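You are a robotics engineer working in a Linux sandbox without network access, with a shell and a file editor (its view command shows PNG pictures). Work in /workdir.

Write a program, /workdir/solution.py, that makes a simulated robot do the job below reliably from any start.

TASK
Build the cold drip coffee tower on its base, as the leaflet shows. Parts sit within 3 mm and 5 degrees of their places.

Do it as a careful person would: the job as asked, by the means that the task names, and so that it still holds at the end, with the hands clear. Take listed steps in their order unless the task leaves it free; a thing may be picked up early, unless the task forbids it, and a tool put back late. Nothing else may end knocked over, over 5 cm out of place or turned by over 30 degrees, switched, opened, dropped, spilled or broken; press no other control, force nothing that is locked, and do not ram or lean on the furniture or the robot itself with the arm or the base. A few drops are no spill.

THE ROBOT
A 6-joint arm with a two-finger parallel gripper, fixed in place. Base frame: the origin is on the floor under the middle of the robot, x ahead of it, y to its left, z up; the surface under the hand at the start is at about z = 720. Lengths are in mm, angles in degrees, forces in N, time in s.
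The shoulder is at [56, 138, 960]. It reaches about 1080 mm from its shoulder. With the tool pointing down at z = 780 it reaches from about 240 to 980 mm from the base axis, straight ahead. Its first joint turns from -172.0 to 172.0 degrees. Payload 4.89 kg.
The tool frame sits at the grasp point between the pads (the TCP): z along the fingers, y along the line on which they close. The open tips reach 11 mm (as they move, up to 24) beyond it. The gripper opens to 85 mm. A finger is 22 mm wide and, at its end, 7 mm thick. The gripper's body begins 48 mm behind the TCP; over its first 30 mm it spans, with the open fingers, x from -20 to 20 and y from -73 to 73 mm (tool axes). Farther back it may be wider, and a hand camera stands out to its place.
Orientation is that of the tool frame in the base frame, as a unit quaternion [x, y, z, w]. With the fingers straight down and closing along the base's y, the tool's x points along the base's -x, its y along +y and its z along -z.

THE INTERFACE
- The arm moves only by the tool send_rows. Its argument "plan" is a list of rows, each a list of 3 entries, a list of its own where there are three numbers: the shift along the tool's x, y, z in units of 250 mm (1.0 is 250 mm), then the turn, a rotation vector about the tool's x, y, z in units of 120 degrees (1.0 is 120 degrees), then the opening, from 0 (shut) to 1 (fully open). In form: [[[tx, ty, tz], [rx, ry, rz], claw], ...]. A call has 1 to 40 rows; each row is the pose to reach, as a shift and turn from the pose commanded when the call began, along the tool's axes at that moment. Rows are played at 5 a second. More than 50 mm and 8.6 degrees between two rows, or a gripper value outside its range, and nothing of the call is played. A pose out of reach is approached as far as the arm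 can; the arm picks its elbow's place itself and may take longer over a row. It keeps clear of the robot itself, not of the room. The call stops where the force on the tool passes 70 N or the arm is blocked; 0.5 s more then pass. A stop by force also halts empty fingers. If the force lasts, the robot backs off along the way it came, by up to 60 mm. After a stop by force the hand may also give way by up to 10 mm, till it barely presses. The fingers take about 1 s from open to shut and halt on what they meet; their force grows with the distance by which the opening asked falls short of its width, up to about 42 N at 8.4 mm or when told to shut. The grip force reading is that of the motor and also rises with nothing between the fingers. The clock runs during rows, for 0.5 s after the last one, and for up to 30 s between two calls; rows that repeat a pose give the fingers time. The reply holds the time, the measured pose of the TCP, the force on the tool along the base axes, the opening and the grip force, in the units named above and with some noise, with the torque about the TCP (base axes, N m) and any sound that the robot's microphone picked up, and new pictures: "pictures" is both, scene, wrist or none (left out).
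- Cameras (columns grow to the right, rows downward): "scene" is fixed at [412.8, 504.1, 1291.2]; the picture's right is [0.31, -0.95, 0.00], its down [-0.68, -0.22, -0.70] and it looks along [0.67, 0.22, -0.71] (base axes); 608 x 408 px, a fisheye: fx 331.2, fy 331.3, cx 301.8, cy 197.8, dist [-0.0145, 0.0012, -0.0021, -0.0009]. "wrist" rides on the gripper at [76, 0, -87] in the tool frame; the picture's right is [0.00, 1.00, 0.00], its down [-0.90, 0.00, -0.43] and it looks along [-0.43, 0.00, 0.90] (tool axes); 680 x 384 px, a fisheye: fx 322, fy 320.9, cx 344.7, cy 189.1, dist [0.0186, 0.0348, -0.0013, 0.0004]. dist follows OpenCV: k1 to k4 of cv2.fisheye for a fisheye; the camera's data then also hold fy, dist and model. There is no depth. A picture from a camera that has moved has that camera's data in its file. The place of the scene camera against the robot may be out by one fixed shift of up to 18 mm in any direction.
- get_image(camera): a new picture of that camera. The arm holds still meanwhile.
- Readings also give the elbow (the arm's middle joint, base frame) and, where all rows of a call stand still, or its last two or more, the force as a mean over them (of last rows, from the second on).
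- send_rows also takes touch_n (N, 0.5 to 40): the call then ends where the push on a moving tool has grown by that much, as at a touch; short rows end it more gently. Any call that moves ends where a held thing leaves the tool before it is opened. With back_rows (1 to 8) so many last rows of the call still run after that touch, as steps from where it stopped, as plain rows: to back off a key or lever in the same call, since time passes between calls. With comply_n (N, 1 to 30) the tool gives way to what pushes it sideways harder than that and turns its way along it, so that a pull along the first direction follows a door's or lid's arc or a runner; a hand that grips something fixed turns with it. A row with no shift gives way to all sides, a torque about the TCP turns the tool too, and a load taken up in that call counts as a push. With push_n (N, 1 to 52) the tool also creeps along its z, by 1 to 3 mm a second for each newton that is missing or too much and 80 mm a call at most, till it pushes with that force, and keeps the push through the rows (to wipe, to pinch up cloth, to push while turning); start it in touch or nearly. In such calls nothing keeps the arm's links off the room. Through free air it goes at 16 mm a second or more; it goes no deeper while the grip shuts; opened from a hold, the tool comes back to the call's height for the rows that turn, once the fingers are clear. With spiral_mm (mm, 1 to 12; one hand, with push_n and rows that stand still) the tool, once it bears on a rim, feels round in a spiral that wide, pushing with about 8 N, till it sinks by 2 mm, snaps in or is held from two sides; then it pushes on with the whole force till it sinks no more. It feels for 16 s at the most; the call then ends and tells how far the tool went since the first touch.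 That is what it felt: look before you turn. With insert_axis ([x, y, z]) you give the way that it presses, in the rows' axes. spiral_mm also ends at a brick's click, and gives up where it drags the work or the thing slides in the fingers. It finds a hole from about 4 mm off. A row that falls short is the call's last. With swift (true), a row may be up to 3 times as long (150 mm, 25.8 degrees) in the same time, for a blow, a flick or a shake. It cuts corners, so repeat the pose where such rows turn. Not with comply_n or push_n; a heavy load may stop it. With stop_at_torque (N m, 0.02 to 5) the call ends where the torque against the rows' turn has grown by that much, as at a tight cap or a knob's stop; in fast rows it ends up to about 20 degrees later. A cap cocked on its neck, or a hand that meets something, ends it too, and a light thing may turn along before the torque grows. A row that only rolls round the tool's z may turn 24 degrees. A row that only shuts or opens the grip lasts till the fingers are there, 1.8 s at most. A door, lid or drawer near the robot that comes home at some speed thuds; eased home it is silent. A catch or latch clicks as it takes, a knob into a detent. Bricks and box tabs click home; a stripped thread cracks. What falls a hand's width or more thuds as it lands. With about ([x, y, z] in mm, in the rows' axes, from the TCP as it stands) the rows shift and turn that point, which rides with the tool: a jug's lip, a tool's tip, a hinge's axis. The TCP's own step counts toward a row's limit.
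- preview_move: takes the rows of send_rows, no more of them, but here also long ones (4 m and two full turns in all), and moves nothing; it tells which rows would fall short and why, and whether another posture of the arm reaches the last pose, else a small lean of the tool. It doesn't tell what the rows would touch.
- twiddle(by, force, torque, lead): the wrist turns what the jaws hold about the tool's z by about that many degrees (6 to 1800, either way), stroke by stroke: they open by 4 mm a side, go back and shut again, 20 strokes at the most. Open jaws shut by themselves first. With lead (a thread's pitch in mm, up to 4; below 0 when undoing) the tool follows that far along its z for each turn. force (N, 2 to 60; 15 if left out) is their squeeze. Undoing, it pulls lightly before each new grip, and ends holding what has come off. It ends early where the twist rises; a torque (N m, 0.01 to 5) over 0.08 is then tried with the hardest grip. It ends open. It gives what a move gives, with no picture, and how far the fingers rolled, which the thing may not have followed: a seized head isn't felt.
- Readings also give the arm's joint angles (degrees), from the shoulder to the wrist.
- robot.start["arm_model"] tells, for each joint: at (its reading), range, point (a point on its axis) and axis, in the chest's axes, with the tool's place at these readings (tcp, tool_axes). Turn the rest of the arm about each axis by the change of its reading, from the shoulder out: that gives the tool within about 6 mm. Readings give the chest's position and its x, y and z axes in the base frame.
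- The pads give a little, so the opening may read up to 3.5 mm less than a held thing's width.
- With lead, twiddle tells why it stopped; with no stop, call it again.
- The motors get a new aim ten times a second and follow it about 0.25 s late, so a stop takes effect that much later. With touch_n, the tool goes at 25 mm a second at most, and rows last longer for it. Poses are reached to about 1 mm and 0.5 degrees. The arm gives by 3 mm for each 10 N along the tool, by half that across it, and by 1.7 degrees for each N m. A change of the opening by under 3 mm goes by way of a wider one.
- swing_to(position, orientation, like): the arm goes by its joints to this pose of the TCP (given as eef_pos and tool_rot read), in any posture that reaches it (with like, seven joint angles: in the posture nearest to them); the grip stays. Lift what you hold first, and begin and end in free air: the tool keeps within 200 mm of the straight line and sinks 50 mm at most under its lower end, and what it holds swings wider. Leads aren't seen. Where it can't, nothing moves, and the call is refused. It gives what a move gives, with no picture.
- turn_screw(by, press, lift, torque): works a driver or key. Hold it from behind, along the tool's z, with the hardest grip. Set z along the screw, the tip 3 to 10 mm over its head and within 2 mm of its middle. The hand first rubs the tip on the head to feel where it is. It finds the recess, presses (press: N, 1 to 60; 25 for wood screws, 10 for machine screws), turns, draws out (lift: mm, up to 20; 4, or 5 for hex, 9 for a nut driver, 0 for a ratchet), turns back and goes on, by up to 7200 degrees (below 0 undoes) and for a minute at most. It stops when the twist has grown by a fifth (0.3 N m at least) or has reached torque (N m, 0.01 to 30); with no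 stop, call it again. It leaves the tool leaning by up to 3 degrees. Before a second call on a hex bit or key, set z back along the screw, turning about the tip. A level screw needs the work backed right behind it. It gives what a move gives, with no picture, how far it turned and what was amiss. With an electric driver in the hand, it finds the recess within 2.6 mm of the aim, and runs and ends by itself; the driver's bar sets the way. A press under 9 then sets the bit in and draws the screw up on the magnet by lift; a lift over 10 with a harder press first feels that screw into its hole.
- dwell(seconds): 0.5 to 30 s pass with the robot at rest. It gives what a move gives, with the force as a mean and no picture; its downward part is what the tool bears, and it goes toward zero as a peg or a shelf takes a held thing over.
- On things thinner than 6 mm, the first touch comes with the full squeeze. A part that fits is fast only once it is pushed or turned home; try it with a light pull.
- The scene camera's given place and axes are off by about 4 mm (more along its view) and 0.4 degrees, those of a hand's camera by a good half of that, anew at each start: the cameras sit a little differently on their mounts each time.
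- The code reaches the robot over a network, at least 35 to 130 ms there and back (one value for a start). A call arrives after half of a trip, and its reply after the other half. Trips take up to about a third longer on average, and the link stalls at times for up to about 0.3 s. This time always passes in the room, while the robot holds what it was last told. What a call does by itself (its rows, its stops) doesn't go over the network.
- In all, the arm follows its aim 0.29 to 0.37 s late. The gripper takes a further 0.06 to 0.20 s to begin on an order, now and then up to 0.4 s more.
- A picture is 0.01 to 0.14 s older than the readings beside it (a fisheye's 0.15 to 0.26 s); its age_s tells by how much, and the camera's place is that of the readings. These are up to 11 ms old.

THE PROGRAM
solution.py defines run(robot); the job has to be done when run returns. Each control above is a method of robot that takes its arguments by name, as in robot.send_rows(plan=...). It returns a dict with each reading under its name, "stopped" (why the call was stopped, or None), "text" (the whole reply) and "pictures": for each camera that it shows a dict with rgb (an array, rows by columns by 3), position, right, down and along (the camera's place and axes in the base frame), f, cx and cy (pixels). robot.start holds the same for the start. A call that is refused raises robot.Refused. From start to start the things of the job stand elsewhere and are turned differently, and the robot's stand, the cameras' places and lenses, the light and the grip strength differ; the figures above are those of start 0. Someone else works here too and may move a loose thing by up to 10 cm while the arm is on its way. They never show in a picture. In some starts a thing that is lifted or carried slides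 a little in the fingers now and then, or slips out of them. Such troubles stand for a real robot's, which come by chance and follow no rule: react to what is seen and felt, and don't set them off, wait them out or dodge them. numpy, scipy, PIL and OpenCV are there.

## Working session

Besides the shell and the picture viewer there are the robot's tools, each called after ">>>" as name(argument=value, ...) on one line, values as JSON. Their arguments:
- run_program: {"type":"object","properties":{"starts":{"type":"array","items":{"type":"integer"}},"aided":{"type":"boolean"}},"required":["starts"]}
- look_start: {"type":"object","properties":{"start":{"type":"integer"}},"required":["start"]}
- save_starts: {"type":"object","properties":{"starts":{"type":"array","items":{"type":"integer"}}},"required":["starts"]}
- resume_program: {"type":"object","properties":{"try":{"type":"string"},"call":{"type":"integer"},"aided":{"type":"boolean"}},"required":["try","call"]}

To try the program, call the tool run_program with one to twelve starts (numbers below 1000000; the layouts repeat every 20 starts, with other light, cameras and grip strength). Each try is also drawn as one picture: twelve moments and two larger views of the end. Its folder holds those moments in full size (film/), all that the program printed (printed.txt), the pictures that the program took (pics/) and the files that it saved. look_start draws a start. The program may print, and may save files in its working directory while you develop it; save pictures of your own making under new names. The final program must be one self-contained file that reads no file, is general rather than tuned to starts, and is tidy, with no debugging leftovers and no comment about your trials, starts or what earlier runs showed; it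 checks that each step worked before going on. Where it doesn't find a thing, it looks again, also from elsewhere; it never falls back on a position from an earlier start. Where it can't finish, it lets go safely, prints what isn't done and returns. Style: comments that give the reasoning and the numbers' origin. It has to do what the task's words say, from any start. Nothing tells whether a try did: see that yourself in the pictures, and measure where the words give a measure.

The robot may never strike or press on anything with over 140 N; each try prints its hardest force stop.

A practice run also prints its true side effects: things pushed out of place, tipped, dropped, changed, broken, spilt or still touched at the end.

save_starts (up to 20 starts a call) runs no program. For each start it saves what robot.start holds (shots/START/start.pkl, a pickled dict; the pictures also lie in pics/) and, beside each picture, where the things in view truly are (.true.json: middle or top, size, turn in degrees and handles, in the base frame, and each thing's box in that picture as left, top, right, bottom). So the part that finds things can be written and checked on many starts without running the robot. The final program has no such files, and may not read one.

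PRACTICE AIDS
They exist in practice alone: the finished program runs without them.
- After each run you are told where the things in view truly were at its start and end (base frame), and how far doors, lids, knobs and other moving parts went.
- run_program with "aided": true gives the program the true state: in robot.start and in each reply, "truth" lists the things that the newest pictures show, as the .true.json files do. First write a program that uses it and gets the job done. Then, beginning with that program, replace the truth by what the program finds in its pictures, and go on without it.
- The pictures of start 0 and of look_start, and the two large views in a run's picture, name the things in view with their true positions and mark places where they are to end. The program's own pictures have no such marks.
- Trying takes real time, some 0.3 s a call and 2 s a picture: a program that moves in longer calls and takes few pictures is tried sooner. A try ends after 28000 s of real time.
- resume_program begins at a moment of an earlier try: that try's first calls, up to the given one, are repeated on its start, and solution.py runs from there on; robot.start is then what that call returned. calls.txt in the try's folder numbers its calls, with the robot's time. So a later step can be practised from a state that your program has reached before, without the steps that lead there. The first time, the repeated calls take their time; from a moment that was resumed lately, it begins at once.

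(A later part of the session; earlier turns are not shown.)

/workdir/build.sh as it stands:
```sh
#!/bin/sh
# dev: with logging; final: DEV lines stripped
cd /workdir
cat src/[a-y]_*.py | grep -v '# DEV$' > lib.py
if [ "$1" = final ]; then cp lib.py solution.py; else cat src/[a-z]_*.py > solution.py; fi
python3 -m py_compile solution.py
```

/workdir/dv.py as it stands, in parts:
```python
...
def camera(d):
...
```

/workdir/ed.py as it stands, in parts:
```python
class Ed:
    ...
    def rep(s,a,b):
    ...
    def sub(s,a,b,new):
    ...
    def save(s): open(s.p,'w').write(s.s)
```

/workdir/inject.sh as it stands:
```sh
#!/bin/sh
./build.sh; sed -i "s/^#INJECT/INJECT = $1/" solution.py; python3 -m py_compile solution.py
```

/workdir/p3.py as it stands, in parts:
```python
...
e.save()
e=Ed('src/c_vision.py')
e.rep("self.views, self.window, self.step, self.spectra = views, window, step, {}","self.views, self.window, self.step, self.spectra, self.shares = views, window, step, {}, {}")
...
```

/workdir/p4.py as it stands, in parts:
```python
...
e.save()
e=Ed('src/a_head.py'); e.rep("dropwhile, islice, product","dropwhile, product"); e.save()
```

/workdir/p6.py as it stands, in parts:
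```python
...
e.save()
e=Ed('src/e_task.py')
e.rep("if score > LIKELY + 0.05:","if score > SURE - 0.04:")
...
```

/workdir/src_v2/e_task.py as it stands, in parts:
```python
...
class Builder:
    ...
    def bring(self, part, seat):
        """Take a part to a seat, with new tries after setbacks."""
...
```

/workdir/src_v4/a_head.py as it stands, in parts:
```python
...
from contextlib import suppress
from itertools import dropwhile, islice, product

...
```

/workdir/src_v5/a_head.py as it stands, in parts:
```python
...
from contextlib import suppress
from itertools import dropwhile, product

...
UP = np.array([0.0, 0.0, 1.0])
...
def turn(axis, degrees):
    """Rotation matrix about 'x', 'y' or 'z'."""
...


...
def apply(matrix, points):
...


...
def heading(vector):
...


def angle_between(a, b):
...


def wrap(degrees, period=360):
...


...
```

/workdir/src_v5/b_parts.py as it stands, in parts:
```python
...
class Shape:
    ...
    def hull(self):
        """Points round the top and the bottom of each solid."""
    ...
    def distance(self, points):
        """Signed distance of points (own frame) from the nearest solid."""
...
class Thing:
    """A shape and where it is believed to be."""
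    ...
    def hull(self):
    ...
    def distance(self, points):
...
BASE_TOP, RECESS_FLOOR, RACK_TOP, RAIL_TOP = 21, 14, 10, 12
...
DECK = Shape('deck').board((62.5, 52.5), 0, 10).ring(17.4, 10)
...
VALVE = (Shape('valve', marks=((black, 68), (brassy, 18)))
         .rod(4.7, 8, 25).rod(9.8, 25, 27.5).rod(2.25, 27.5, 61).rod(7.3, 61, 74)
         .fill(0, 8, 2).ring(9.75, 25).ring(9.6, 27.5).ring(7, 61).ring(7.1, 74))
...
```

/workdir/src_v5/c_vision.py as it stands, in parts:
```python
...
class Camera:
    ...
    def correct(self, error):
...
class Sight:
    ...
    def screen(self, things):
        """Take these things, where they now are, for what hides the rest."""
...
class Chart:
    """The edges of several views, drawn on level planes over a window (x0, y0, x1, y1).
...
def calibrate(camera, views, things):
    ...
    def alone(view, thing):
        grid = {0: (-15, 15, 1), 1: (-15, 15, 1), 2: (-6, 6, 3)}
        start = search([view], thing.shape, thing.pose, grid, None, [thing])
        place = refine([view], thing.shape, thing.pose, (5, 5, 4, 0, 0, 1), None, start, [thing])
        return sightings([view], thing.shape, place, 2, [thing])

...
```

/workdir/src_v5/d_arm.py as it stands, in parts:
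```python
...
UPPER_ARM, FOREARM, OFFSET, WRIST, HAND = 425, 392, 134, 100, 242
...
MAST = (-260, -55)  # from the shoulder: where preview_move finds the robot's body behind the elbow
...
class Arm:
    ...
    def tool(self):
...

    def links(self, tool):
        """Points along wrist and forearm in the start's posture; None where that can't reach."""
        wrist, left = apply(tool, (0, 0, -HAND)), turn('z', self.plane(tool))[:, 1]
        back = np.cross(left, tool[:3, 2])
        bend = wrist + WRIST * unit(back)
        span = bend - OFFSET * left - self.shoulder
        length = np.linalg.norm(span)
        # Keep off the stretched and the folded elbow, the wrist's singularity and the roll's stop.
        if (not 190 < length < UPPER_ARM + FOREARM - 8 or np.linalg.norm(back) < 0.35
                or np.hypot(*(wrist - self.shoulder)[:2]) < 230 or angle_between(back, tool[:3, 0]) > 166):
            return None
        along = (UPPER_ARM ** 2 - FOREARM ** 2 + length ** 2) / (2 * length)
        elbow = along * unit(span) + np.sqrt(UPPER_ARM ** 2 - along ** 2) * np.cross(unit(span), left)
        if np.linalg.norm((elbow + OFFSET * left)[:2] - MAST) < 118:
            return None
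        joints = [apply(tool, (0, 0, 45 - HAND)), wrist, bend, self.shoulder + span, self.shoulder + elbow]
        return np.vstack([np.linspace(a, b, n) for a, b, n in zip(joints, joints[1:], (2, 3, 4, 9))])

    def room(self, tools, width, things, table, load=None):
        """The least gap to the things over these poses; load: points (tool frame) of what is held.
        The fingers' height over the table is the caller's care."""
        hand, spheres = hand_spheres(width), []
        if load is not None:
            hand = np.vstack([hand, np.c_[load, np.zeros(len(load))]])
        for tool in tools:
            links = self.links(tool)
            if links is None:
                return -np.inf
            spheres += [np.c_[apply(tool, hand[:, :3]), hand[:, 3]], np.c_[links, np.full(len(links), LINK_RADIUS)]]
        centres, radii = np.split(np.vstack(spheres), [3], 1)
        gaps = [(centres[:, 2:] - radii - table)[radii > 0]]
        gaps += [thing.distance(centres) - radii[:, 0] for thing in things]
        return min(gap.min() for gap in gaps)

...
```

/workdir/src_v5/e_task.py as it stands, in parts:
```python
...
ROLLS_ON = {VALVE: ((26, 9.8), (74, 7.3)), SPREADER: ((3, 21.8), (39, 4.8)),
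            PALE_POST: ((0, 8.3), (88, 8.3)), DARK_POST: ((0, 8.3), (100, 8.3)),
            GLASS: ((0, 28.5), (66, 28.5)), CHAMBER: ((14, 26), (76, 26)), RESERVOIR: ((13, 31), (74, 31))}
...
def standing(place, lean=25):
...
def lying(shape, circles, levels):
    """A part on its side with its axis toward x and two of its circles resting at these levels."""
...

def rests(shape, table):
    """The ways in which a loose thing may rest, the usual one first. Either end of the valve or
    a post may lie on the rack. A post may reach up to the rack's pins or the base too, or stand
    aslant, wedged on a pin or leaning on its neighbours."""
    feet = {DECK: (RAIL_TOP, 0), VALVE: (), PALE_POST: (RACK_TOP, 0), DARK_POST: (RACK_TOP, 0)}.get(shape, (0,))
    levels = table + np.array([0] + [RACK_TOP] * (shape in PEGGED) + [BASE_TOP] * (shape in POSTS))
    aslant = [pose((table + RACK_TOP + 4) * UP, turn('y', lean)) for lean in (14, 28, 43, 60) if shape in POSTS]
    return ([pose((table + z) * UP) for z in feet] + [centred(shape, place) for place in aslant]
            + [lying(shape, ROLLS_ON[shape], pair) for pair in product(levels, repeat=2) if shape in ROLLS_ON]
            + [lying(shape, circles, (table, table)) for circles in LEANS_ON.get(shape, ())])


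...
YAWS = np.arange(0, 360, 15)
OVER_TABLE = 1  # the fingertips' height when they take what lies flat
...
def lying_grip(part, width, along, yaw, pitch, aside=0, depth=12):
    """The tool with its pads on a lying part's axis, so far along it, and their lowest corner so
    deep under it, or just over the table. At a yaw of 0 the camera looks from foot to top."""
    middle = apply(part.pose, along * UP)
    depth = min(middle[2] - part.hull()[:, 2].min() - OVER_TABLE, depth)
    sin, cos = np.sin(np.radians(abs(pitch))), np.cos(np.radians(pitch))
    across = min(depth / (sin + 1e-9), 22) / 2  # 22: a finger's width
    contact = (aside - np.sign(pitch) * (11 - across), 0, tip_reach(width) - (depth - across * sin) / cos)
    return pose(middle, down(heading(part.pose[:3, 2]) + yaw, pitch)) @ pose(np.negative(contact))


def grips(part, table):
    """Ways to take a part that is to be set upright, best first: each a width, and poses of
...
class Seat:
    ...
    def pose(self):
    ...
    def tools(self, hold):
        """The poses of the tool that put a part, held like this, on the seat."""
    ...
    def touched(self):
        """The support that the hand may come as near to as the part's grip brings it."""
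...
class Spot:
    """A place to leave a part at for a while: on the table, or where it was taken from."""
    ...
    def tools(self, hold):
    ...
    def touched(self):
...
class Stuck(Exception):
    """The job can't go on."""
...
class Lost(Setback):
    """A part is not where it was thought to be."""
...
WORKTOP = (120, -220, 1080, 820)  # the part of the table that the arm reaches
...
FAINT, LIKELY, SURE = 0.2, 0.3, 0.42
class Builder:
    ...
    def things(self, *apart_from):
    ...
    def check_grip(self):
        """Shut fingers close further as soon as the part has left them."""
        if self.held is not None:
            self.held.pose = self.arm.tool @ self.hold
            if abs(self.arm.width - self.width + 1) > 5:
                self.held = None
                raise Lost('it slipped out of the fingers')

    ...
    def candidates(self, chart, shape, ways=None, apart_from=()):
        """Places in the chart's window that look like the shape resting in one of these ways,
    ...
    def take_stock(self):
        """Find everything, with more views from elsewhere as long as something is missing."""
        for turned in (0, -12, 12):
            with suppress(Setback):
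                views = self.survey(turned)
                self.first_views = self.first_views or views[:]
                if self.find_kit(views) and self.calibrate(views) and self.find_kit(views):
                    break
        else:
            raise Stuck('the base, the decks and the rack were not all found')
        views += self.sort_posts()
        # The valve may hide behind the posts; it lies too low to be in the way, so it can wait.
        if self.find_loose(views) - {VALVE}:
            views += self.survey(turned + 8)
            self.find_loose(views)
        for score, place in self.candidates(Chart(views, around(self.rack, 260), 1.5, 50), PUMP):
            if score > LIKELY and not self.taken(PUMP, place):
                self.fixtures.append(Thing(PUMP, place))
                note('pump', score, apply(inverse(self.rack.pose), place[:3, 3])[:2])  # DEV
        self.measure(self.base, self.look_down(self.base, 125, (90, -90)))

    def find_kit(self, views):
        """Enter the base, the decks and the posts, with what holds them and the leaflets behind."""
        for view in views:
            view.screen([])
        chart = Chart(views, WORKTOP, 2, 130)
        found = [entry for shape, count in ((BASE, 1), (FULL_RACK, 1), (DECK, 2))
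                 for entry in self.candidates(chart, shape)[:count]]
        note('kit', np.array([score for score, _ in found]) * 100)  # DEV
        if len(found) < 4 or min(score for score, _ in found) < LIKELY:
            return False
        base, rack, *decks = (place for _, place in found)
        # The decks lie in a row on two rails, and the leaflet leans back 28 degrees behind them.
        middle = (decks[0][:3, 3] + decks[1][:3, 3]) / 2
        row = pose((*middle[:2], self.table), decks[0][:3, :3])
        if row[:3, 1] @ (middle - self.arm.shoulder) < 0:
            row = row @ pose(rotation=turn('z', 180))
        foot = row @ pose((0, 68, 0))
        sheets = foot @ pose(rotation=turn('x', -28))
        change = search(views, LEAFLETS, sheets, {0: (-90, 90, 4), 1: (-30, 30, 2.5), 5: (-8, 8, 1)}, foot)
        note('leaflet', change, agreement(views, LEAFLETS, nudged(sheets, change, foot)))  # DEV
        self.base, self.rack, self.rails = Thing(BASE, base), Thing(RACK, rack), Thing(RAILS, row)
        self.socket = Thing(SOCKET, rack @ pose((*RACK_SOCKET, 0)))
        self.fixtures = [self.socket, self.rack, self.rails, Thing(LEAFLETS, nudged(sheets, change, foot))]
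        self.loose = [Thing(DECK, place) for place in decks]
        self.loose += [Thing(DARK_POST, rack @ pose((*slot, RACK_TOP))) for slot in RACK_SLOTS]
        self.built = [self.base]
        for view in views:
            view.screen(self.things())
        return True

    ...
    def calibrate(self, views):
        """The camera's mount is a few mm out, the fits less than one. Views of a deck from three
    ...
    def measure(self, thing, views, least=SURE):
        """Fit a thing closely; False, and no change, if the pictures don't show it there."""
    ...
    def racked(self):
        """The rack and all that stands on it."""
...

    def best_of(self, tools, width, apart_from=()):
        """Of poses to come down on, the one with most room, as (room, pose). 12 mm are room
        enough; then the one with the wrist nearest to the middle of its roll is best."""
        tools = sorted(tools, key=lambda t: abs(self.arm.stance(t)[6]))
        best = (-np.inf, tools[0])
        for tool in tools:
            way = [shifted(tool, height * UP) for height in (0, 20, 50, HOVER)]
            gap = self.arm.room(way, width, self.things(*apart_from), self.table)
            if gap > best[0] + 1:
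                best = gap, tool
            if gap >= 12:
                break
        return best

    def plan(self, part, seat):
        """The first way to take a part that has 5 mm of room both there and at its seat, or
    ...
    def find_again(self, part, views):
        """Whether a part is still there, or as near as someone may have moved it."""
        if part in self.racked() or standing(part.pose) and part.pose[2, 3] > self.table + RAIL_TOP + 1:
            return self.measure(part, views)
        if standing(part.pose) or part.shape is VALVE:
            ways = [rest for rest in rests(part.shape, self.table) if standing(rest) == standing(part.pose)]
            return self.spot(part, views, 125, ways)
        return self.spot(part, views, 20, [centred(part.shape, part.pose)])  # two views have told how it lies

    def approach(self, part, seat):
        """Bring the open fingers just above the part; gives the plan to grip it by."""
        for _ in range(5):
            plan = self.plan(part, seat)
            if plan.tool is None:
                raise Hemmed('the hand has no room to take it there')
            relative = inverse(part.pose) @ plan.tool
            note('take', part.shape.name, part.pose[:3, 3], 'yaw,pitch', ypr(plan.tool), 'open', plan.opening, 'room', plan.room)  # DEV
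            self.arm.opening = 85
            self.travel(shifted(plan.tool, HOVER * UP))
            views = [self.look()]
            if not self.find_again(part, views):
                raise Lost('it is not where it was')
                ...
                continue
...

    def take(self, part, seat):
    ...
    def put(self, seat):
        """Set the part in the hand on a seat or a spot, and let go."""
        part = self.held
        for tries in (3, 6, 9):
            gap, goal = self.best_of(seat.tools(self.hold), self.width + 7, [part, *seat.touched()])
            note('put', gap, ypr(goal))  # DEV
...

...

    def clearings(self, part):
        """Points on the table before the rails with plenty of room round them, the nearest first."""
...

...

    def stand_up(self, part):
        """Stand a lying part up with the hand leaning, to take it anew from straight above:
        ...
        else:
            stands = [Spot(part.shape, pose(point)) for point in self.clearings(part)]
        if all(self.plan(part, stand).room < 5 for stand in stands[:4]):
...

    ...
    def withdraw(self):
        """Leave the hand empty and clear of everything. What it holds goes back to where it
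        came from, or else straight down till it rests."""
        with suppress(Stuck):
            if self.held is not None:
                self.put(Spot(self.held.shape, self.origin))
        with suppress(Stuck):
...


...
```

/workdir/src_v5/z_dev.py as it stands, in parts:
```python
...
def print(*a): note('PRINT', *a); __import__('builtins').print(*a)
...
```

```bash
cd /workdir; cat > p7.py <<'E'
from ed import Ed
e=Ed('src/a_head.py'); e.rep('import dropwhile, product','import dropwhile, islice, product').save()
e=Ed('src/c_vision.py'); e.rep('2: (-6, 6, 3)}','2: (-9, 9, 3)}').save()
e=Ed('src/d_arm.py')
e.rep('''    def links(self, tool):
        """Points along wrist and forearm in the start's posture; None where that can't reach."""''',
'''    def links(self, tool, spare=0):
        """Points along wrist and forearm in the start's posture; None where that can't reach
        with so many mm to spare."""''')
e.rep('''(not 190 < length < UPPER_ARM + FOREARM - 8 or np.linalg.norm(back) < 0.35
                or np.hypot(*(wrist - self.shoulder)[:2]) < 230 or angle_between(back, tool[:3, 0]) > 166):''',
'''(not 190 + spare < length < UPPER_ARM + FOREARM - 8 - spare or np.linalg.norm(back) < 0.35 + spare / 200
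                or np.hypot(*(wrist - self.shoulder)[:2]) < 230 + spare or angle_between(back, tool[:3, 0]) > 166 - spare / 2):''')
e.rep('- MAST) < 118:','- MAST) < 118 + spare:')
e.rep('''table, load=None):
        """The least gap to the things over these poses; load: points (tool frame) of what is held.
        The fingers' height over the table is the caller's care."""''','''table, load=None, spare=0):
        """The least gap to the things over these poses; load: points (tool frame) of what is held.
        The fingers and the load may come right down to the table."""''')
e.rep('links = self.links(tool)\n','links = self.links(tool, spare)\n')
e.rep('''        gaps = [(centres[:, 2:] - radii - table)[radii > 0]]
''','''        heights = centres[:, 2:] - radii - table
        gaps = [heights[(radii > 0) | (heights < -2.5)]]
''')
e.save()
e=Ed('src/e_task.py')
e.rep('''def rests(shape, table):''','''def flat(shape):
    return lying(shape, ROLLS_ON[shape], (0, 0))


def rests(shape, table):''')
e.rep('''deep under it, or just over the table. At a yaw of 0 the camera looks from foot to top."""
    middle = apply(part.pose, along * UP)
    depth = min(middle[2] - part.hull()[:, 2].min() - OVER_TABLE, depth)''','''deep under it, but clear of a table that it lies flat on. At a yaw of 0 the camera looks from
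    foot to top."""
    middle = apply(part.pose, along * UP)
    depth = min(apply(flat(part.shape), along * UP)[2] - OVER_TABLE, depth)''')
e.rep('''                if self.find_kit(views) and self.calibrate(views) and self.find_kit(views):''','''                self.focus(views)
                if self.find_kit(views) and self.calibrate(views) and self.find_kit(views):''')
e.rep('''    def find_kit(self, views):
        """Enter the base, the decks and the posts, with what holds them and the leaflets behind."""
        for view in views:
            view.screen([])
''','''    def focus(self, views):
        """The views only fall on each other if the camera's height on its mount is right to about
        4 mm. Take the height at which a deck shows best."""
        def sharpness(error):
            self.camera.correct(error)
            return max((score for score, _ in self.candidates(Chart(views, WORKTOP, 2, 130), DECK)), default=0)

        for view in views:
            view.screen([])
        self.camera.correct(max(np.outer((0, -4, 4, -8, 8, -12, 12), (0, 0, 1, 0, 0, 0)), key=sharpness))

    def find_kit(self, views):
        """Enter the base, the decks and the posts, with what holds them and the leaflets behind."""
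        for view in views:
            view.screen([])
''')
e.rep('''    def best_of(self, tools, width, apart_from=()):
        """Of poses to come down on, the one with most room, as (room, pose). 12 mm are room
        enough; then the one with the wrist nearest to the middle of its roll is best."""''','''    def best_of(self, tools, width, apart_from=(), spare=6):
        """Of poses to come down on, the one with most room, as (room, pose). 12 mm are room
        enough; then the one with the wrist nearest to the middle of its roll is best. Reach is
        kept spare for the corrections that closer looks will bring."""''')
e.rep('self.things(*apart_from), self.table)\n            if gap > best[0] + 1','self.things(*apart_from), self.table, spare=spare)\n            if gap > best[0] + 1')
e.sub('''        if part in self.racked() or standing(part.pose) and part''','''    def approach(''','''        stands = standing(part.pose)
        if stands and (part in self.racked() or part.pose[2, 3] > self.table + RAIL_TOP + 1):
            return self.measure(part, views)
        if stands or part.shape is VALVE:
            return self.spot(part, views, 125, [rest for rest in rests(part.shape, self.table) if standing(rest) == stands])
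        return self.measure(part, views, LIKELY)  # one view can't tell how a fallen part lies, only confirm it

''')
e.rep('''        for tries in (3, 6, 9):
            gap, goal = self.best_of(seat.tools(self.hold), self.width + 7, [part, *seat.touched()])''','''        for tries in (3, 6, 9) if seat.supports else (3,):
            gap, goal = self.best_of(seat.tools(self.hold), self.width + 7, [part, *seat.touched()], spare=3)''')
e.sub('    def clearings(self, part):','    def stand_up(','''    def clearings(self, part, upright):
        """Spots for a part to stand or lie at on the table before the rails, with plenty of
        room round them, the nearest first."""
        points = [apply(self.rails.pose, (x, y, 0)) for x in range(-300, 151, 75) for y in range(-420, -119, 75)]
        points = [p for p in points if min(t.distance(p[None] + 8 * UP)[0] for t in self.things(part)) > 85]
        points.sort(key=lambda point: np.linalg.norm(point - part.middle()))
        if upright:
            return [Spot(part.shape, pose(point)) for point in points]
        yaws = heading(part.pose[:3, 2]) + np.array(sorted(wrap(YAWS[::3]), key=abs))
        return [Spot(part.shape, pose(point, turn('z', yaw)) @ flat(part.shape)) for point, yaw in product(points, yaws)]

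    def set_down(self):
        """Leave the part in the hand where it stood before, or else in a clearing."""
        part = self.held
        spots = [Spot(part.shape, self.origin)] if standing(self.origin, 10) else []
        spots += self.clearings(part, standing(self.origin))
        for spot in islice((s for s in spots if self.best_of(s.tools(self.hold), self.width + 7, [part], 3)[0] > 0), 4):
            try:
                return self.put(spot)
            except Setback:
                if self.held is None:
                    raise
        raise Stuck(f'there is no room to set the {part.shape.name} down')

    def make_room(self, part):
        """Move the nearest standing part that may be in the hand's way to a clearing."""
        gaps = {t: t.distance(part.hull()).min() for t in self.loose
                if t is not part and t.shape not in (DECK, VALVE) and standing(t.pose)}
        for other in sorted((t for t in gaps if gaps[t] < 90), key=gaps.get):
            for spot in [s for s in self.clearings(other, True) if part.distance(s.pose[None, :3, 3])[0] > 130][:3]:
                if self.plan(other, spot).tool is not None:
                    self.take(other, spot)
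                    return self.put(spot)
        raise Lost('nothing that is in its way can be moved')

    def lay_aside(self, part):
        """Move a lying part that is hemmed in to where the hand can take it to stand it up."""
        for spot in self.clearings(part, False):
            ways = grips(Thing(part.shape, spot.pose), self.table)
            if any(self.best_of(tools, width + 16, [part])[0] >= 12 for width, tools in ways):
                if self.plan(part, spot).tool is not None:
                    self.take(part, spot)
                    return self.put(spot)

''')
e.rep('stands = [Spot(part.shape, pose(point)) for point in self.clearings(part)]','stands = self.clearings(part, True)')
e.rep('''                if self.held is not None:
                    self.put(Spot(self.held.shape, self.origin))
                elif arrived''','''                if self.held is not None:
                    self.set_down()
                elif arrived''')
e.rep('''What it holds goes back to where it
        came from, or else straight down till it rests."""
        with suppress(Stuck):
            if self.held is not None:
                self.put(Spot(self.held.shape, self.origin))''','''What it holds is set down in
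        a free place, or else straight down till it rests."""
        with suppress(Stuck):
            if self.held is not None:
                self.set_down()''')
e.save()
E
python3 p7.py && ./build.sh && cat > t46.py <<'E'
from t28 import *
for S in ROLLS_ON:
    p=flat(S); t=Thing(S,p); print(S.name,t.hull()[:,2].min().round(2),apply(p,50*UP)[2].round(1))
E
python3 t46.py; cat t41.py; cat fake2.py | head -40
```

```text
valve -0.08 8.5
drip spreader -0.09 -0.4
pale post 0.0 8.3
dark post 0.0 8.3
catch glass 0.0 28.5
coffee chamber 0.0 26.0
reservoir 0.0 31.0
from fake2 import *
# whole fit() loop with a fake arm: hemmed-in posts
rng=np.random.default_rng(int(sys.argv[1])); dirs=sorted(glob.glob('runs/01[34]_*'))
for i in range(int(sys.argv[2])):
    d=dirs[rng.integers(len(dirs))]; k=5
    b=make(d,k); part=b.next_part(PALE_POST); home=part.pose[:3,3]*(1,1,0)
    ways=[w for w in rests(part.shape,b.table) if not standing(w)]
    for _ in range(2000):
        p=pose(b.rack.pose[:3,3]*(1,1,0)+np.r_[rng.normal(0,25,2),0],turn('z',rng.uniform(0,360)))@ways[rng.integers(len(ways))]
        if not b.floats(part.shape,p,[part]) and min(t.distance(apply(p,np.outer(np.arange(10,100,4),UP))).min() for t in b.things(part))>7.5: break
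    part.pose=p; t0=time.time(); res='ok'; b.inspect=lambda *a:None; b.seek=lambda t:b.out.append('seek')
    mr=b.make_room; b.make_room=lambda t:(b.out.append('ROOM'),mr(t))
    lib.print=lambda *a:None
    try: b.fit(PALE_POST,Seat([b.base],(*CORNERS[3],BASE_TOP)))
    except Stuck as e: res='FAIL '+str(e)
    print(d[-7:],'tilt %.0f'%angle_between(p[:3,2],UP),b.out,res,'t%.0f'%(time.time()-t0),flush=True)
# offline: plan the recovery of randomly lying parts in saved states
from lib import *
from dv import *
import lib,os
class R:
    def __init__(s,st): s.start=st; s.p=reading_pose(st); s.n=0; s.w=85
    def preview_move(s,plan): assert len(plan)<=40; return dict(text='every row is in reach')
    def send_rows(s,plan,**k):
        prev=np.eye(4); assert len(plan)<=40
        for t,r,c in plan:
            m=pose(np.array(t)*250,spin(np.array(r)*120)); dd=inverse(prev)@m; prev=m
            assert np.linalg.norm(dd[:3,3])<50 and np.linalg.norm(rotvec(dd))<8.6,(dd,)
        s.p=s.p@m; s.n+=len(plan)+2.5; s.w=c*85 if c>0 else s.gw
        return dict(stopped=None,eef_pos=s.p[:3,3],tool_rot=Rotation.from_matrix(s.p[:3,:3]).as_quat(),width=s.w)
S=shapes(); ORDER=[GLASS,CORK]+4*[PALE_POST]+[DECK,CHAMBER,SPREADER]+4*[DARK_POST]+[DECK,RESERVOIR,VALVE,LID]
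def make(d,k):
    st=L(f'shots/{int(d.split("start")[1])%20}/start.pkl'); r=R(st); b=Builder(r); s=L(f'{d}/state{k:02d}.pkl')
    for n in ('fixtures','loose','built'): setattr(b,n,[Thing(S[a],p) for a,p in s[n]])
    b.base,b.socket,b.rack,b.rails=b.built[0],*b.fixtures[:3]; b.table=s['table']
    b.look=lambda:None; b.spot=lambda *a,**k:True; b.measure=lambda *a,**k:True; b.check_hold=lambda:None
    def ins(goal,seat,tries): b.go(shifted(goal,(seat.entry+5)*UP)); b.go(goal); return True
    b.insert=ins; ap=b.approach; b.out=[]
    def c(part,seat):
        o=ap(part,seat); r.gw=o.width-1.5; yaw=heading(o.tool[:3,1])-90
        b.out.append(f'p{round(rotvec(down(yaw).T@o.tool[:3,:3])[1])} gap{o.room:.0f}'); return o
    b.approach=c
    return b
if __name__=='__main__':
  rng=np.random.default_rng(int(sys.argv[1])); dirs=sorted(glob.glob('runs/01[34]_*')); steps=eval(sys.argv[3])
  for i in range(int(sys.argv[2])):
    d=dirs[rng.integers(len(dirs))]; k=int(rng.choice(steps))
    if not os.path.exists(f'{d}/state{k:02d}.pkl'): continue
    b=make(d,k); part=b.next_part(ORDER[k]); home=part.pose[:3,3]*(1,1,0)
    ways=[w for w in rests(part.shape,b.table) if not standing(w)]
    for _ in range(500):
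        p=pose(home+np.r_[rng.normal(0,55,2),0],turn('z',rng.uniform(0,360)))@ways[rng.integers(len(ways))]
        H=np.vstack([apply(p,part.shape.hull()*(1,1,0)+z*UP) for z in np.arange(14,part.shape.height()-12,6)]) if part.shape in POSTS else apply(p,part.shape.hull())
        gap=min(t.distance(H).min() for t in b.things(part))
        low=apply(p,part.shape.hull())[:,2].min()-b.table
        if gap>-0.5 and (low<1 and abs(p[2,2]-ways[0][2,2])<1e-3 or gap<1.5 or part.shape not in POSTS): break
```

```bash
cd /workdir; (timeout 280 python3 t41.py 1 8 | cut -c1-200) & (timeout 280 python3 fake2.py 1 16 "[0,7,8,14,15,10]" | cut -c1-200); wait; cat fake.py | tail -25
```

```text
start67 tilt 28 ['p35 gap7', 'p0 gap12'] ok t2
start67 tilt 28 ['ROOM', 'p-26 gap10', 'p45 gap14', 'p0 gap12'] ok t12
start75 tilt 83 ['p-20 gap6', 'p45 gap22', 'p0 gap13'] ok t2
start64 tilt 90 ['p0 gap3', 'p45 gap21', 'p0 gap12'] ok t3
start71 tilt 28 ['p-20 gap1', 'p35 gap13', 'p0 gap14'] ok t3
start72 tilt 83 ['p-20 gap7', 'p45 gap21', 'p0 gap13'] ok t3
start72 tilt 28 ['p-35 gap3', 'p0 gap13'] ok t8
start69 tilt 90 ['ROOM', 'p0 gap35', 'p-20 gap1', 'p45 gap9', 'p0 gap16'] ok t15
start67 14 reservoir low 0 tilt 90 gap 78 ['p45 gap50'] ok t1
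start64 10 dark post low 0 tilt 78 gap -0 ['p-35 gap6'] ok t1
start72 8 drip spreader low -0 tilt 115 gap 29 ['p-45 gap11'] ok t0
start69 10 dark post low 10 tilt 90 gap 0 ['p-35 gap2', 'p45 gap21'] ok t2
start68 0 catch glass low -0 tilt 90 gap 4 ['p45 gap8'] ok t0
start72 14 reservoir low 0 tilt 41 gap 71 ['p0 gap13', 'p45 gap34'] ok t1
start64 14 reservoir low -0 tilt 41 gap 67 ['p45 gap14'] ok t1
start61 10 dark post low 10 tilt 90 gap 0 ['p0 gap2', 'p35 gap17'] ok t3
start68 0 catch glass low 0 tilt 90 gap 0 ['p45 gap5'] ok t0
start61 14 reservoir low 0 tilt 41 gap 8 [] FAIL the hand has no room to take it there t40
start71 10 dark post low 10 tilt 96 gap 0 ['p-20 gap5', 'p45 gap15'] ok t2
start74 0 catch glass low 0 tilt 90 gap 21 ['p0 gap32', 'p45 gap43'] ok t0
start65 7 coffee chamber low 0 tilt 90 gap 6 ['p0 gap8', 'p45 gap37'] ok t1
start75 0 catch glass low -0 tilt 90 gap 32 ['p45 gap39'] ok t0
start67 8 drip spreader low -0 tilt 115 gap 65 ['p-20 gap27', 'p-45 gap11'] ok t2
else:
    rs=[L(f'{d}/s{i}.pkl') for i in range(6)]; V=[View(b.camera,x) for x in rs]
    b.survey=lambda t:V if t==0 else []
    b.calibrate=lambda v:None; lib.LIKELY=0.2
    def sp():
        b.look_down(b.rack.pose[:3,3]+175*UP,(100,0,-100))
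        for t in [t for t in b.loose if t.shape is DARK_POST][::2]: t.shape=PALE_POST
        return []
    b.sort_posts=sp; b.measure=lambda *a,**k:True
    b.take_stock()
    pickle.dump({n:[(t.shape.name,t.pose) for t in getattr(b,n)] for n in ('fixtures','loose','built')},open(d+'/state00.pkl','wb'))
b.seated=lambda *a:True; b.spot=lambda *a,**k:True; b.measure=lambda *a,**k:True; b.check_hold=lambda:None; b.take_stock=lambda:None
def ins(goal,entry,tries): b.go(shifted(goal,(entry+5)*UP)); b.go(goal); return True
b.insert=ins
ap=b.approach; out=[]
def c(part,seat):
    o=ap(part,seat); r.gw=o.width-1.5; yaw=heading(o.tool[:3,1])-90
    pitch=round(rotvec(down(yaw).T@o.tool[:3,:3])[1])
    if pitch or o.room<5 or part.shape is VALVE: out.append(f'{part.shape.name} p{pitch} gap{o.room:.0f} w{o.width:.0f}')
    return o
b.approach=c
t0=time.time()
try: b.build()
except Stuck as e: out.append('FAIL '+str(e))
print(d[5:],f'cpu {time.time()-t0:.0f} sim {r.n/5:.0f}',out)
```

```bash
cd /workdir; tail -8 fake2.py; (timeout 500 python3 fake2.py 2 14 "[14]" | cut -c1-200) & (timeout 500 python3 fake2.py 3 14 "[14,7]" | cut -c1-200); wait
```

```text
        H=np.vstack([apply(p,part.shape.hull()*(1,1,0)+z*UP) for z in np.arange(14,part.shape.height()-12,6)]) if part.shape in POSTS else apply(p,part.shape.hull())
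        gap=min(t.distance(H).min() for t in b.things(part))
        low=apply(p,part.shape.hull())[:,2].min()-b.table
        if gap>-0.5 and (low<1 and abs(p[2,2]-ways[0][2,2])<1e-3 or gap<1.5 or part.shape not in POSTS): break
    part.pose=p; t0=time.time(); res='ok'
    try: b.stand_up(part)
    except Stuck as e: res='FAIL '+str(e)
    print(d[-7:],k,part.shape.name,'low %.0f tilt %.0f gap %.0f'%(low,angle_between(p[:3,2],UP),gap),b.out,res,'t%.0f'%(time.time()-t0),flush=True)
start73 14 reservoir low 0 tilt 90 gap 45 ['p35 gap27'] ok t1
start65 14 reservoir low 0 tilt 41 gap 166 ['p45 gap77'] ok t0
start68 14 reservoir low 0 tilt 90 gap 32 ['p0 gap14', 'p45 gap19'] ok t1
start71 14 reservoir low 0 tilt 90 gap 130 ['p35 gap28'] ok t0
start74 14 reservoir low 0 tilt 41 gap 17 ['p0 gap15', 'p45 gap28'] ok t1
start65 14 reservoir low 0 tilt 90 gap 114 ['p45 gap50'] ok t0
start65 14 reservoir low 0 tilt 41 gap 26 ['p45 gap64'] ok t0
start61 14 reservoir low 0 tilt 41 gap 39 ['p20 gap17', 'p-45 gap22'] ok t1
start69 14 reservoir low 0 tilt 41 gap 74 ['p0 gap42', 'p45 gap50'] ok t1
start67 14 reservoir low -0 tilt 41 gap 120 ['p-45 gap50'] ok t0
start61 14 reservoir low 0 tilt 41 gap 50 ['p45 gap9'] ok t0
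start64 14 reservoir low -0 tilt 90 gap 20 ['p0 gap5', 'p45 gap40'] ok t1
start64 14 reservoir low 0 tilt 41 gap 53 ['p0 gap42', 'p45 gap40'] ok t0
start72 14 reservoir low -0 tilt 90 gap 11 ['p0 gap8', 'p45 gap26'] ok t2
start61 14 reservoir low 0 tilt 90 gap 2 ['p45 gap35'] ok t0
start60 14 reservoir low -0 tilt 41 gap 112 ['p45 gap46'] ok t0
start69 14 reservoir low 0 tilt 90 gap 25 ['p35 gap27'] ok t0
start75 7 coffee chamber low 0 tilt 90 gap 99 ['p-35 gap27'] ok t0
start63 14 reservoir low 0 tilt 41 gap 32 ['p45 gap60'] ok t0
start65 14 reservoir low 0 tilt 90 gap 90 ['p0 gap62', 'p45 gap50'] ok t1
start69 7 coffee chamber low -0 tilt 56 gap 145 ['p45 gap68'] ok t0
start63 14 reservoir low 0 tilt 41 gap 5 ['p45 gap51'] ok t0
start74 14 reservoir low 0 tilt 41 gap 38 ['p0 gap8', 'p45 gap49'] ok t1
start73 7 coffee chamber low 0 tilt 56 gap 14 ['p45 gap10'] ok t0
start72 14 reservoir low -0 tilt 41 gap 37 ['p20 gap10', 'p45 gap26'] ok t2
start74 14 reservoir low 0 tilt 41 gap 29 ['p45 gap38'] ok t1
start60 7 coffee chamber low 0 tilt 90 gap 56 ['p45 gap14'] ok t0
```

```bash
cd /workdir; python3 t40.py 2>&1 | tail -5; ./inject.sh "{'reservoir':1,'valve':.7,'lid':.8,'deck':.3,'drip spreader':.5,'cork ring':.5}"; grep -n '^INJECT' solution.py
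```

```text
[540.13 475.29 789.82] 20.79070441521778 13.670905113220215 True True [541.24 474.6  786.22]
True [519. 482. 734.] True [519.04 482.11 732.63] 86.43616227224007
1783:INJECT = None
1784:INJECT = {'reservoir':1,'valve':.7,'lid':.8,'deck':.3,'drip spreader':.5,'cork ring':.5}
```

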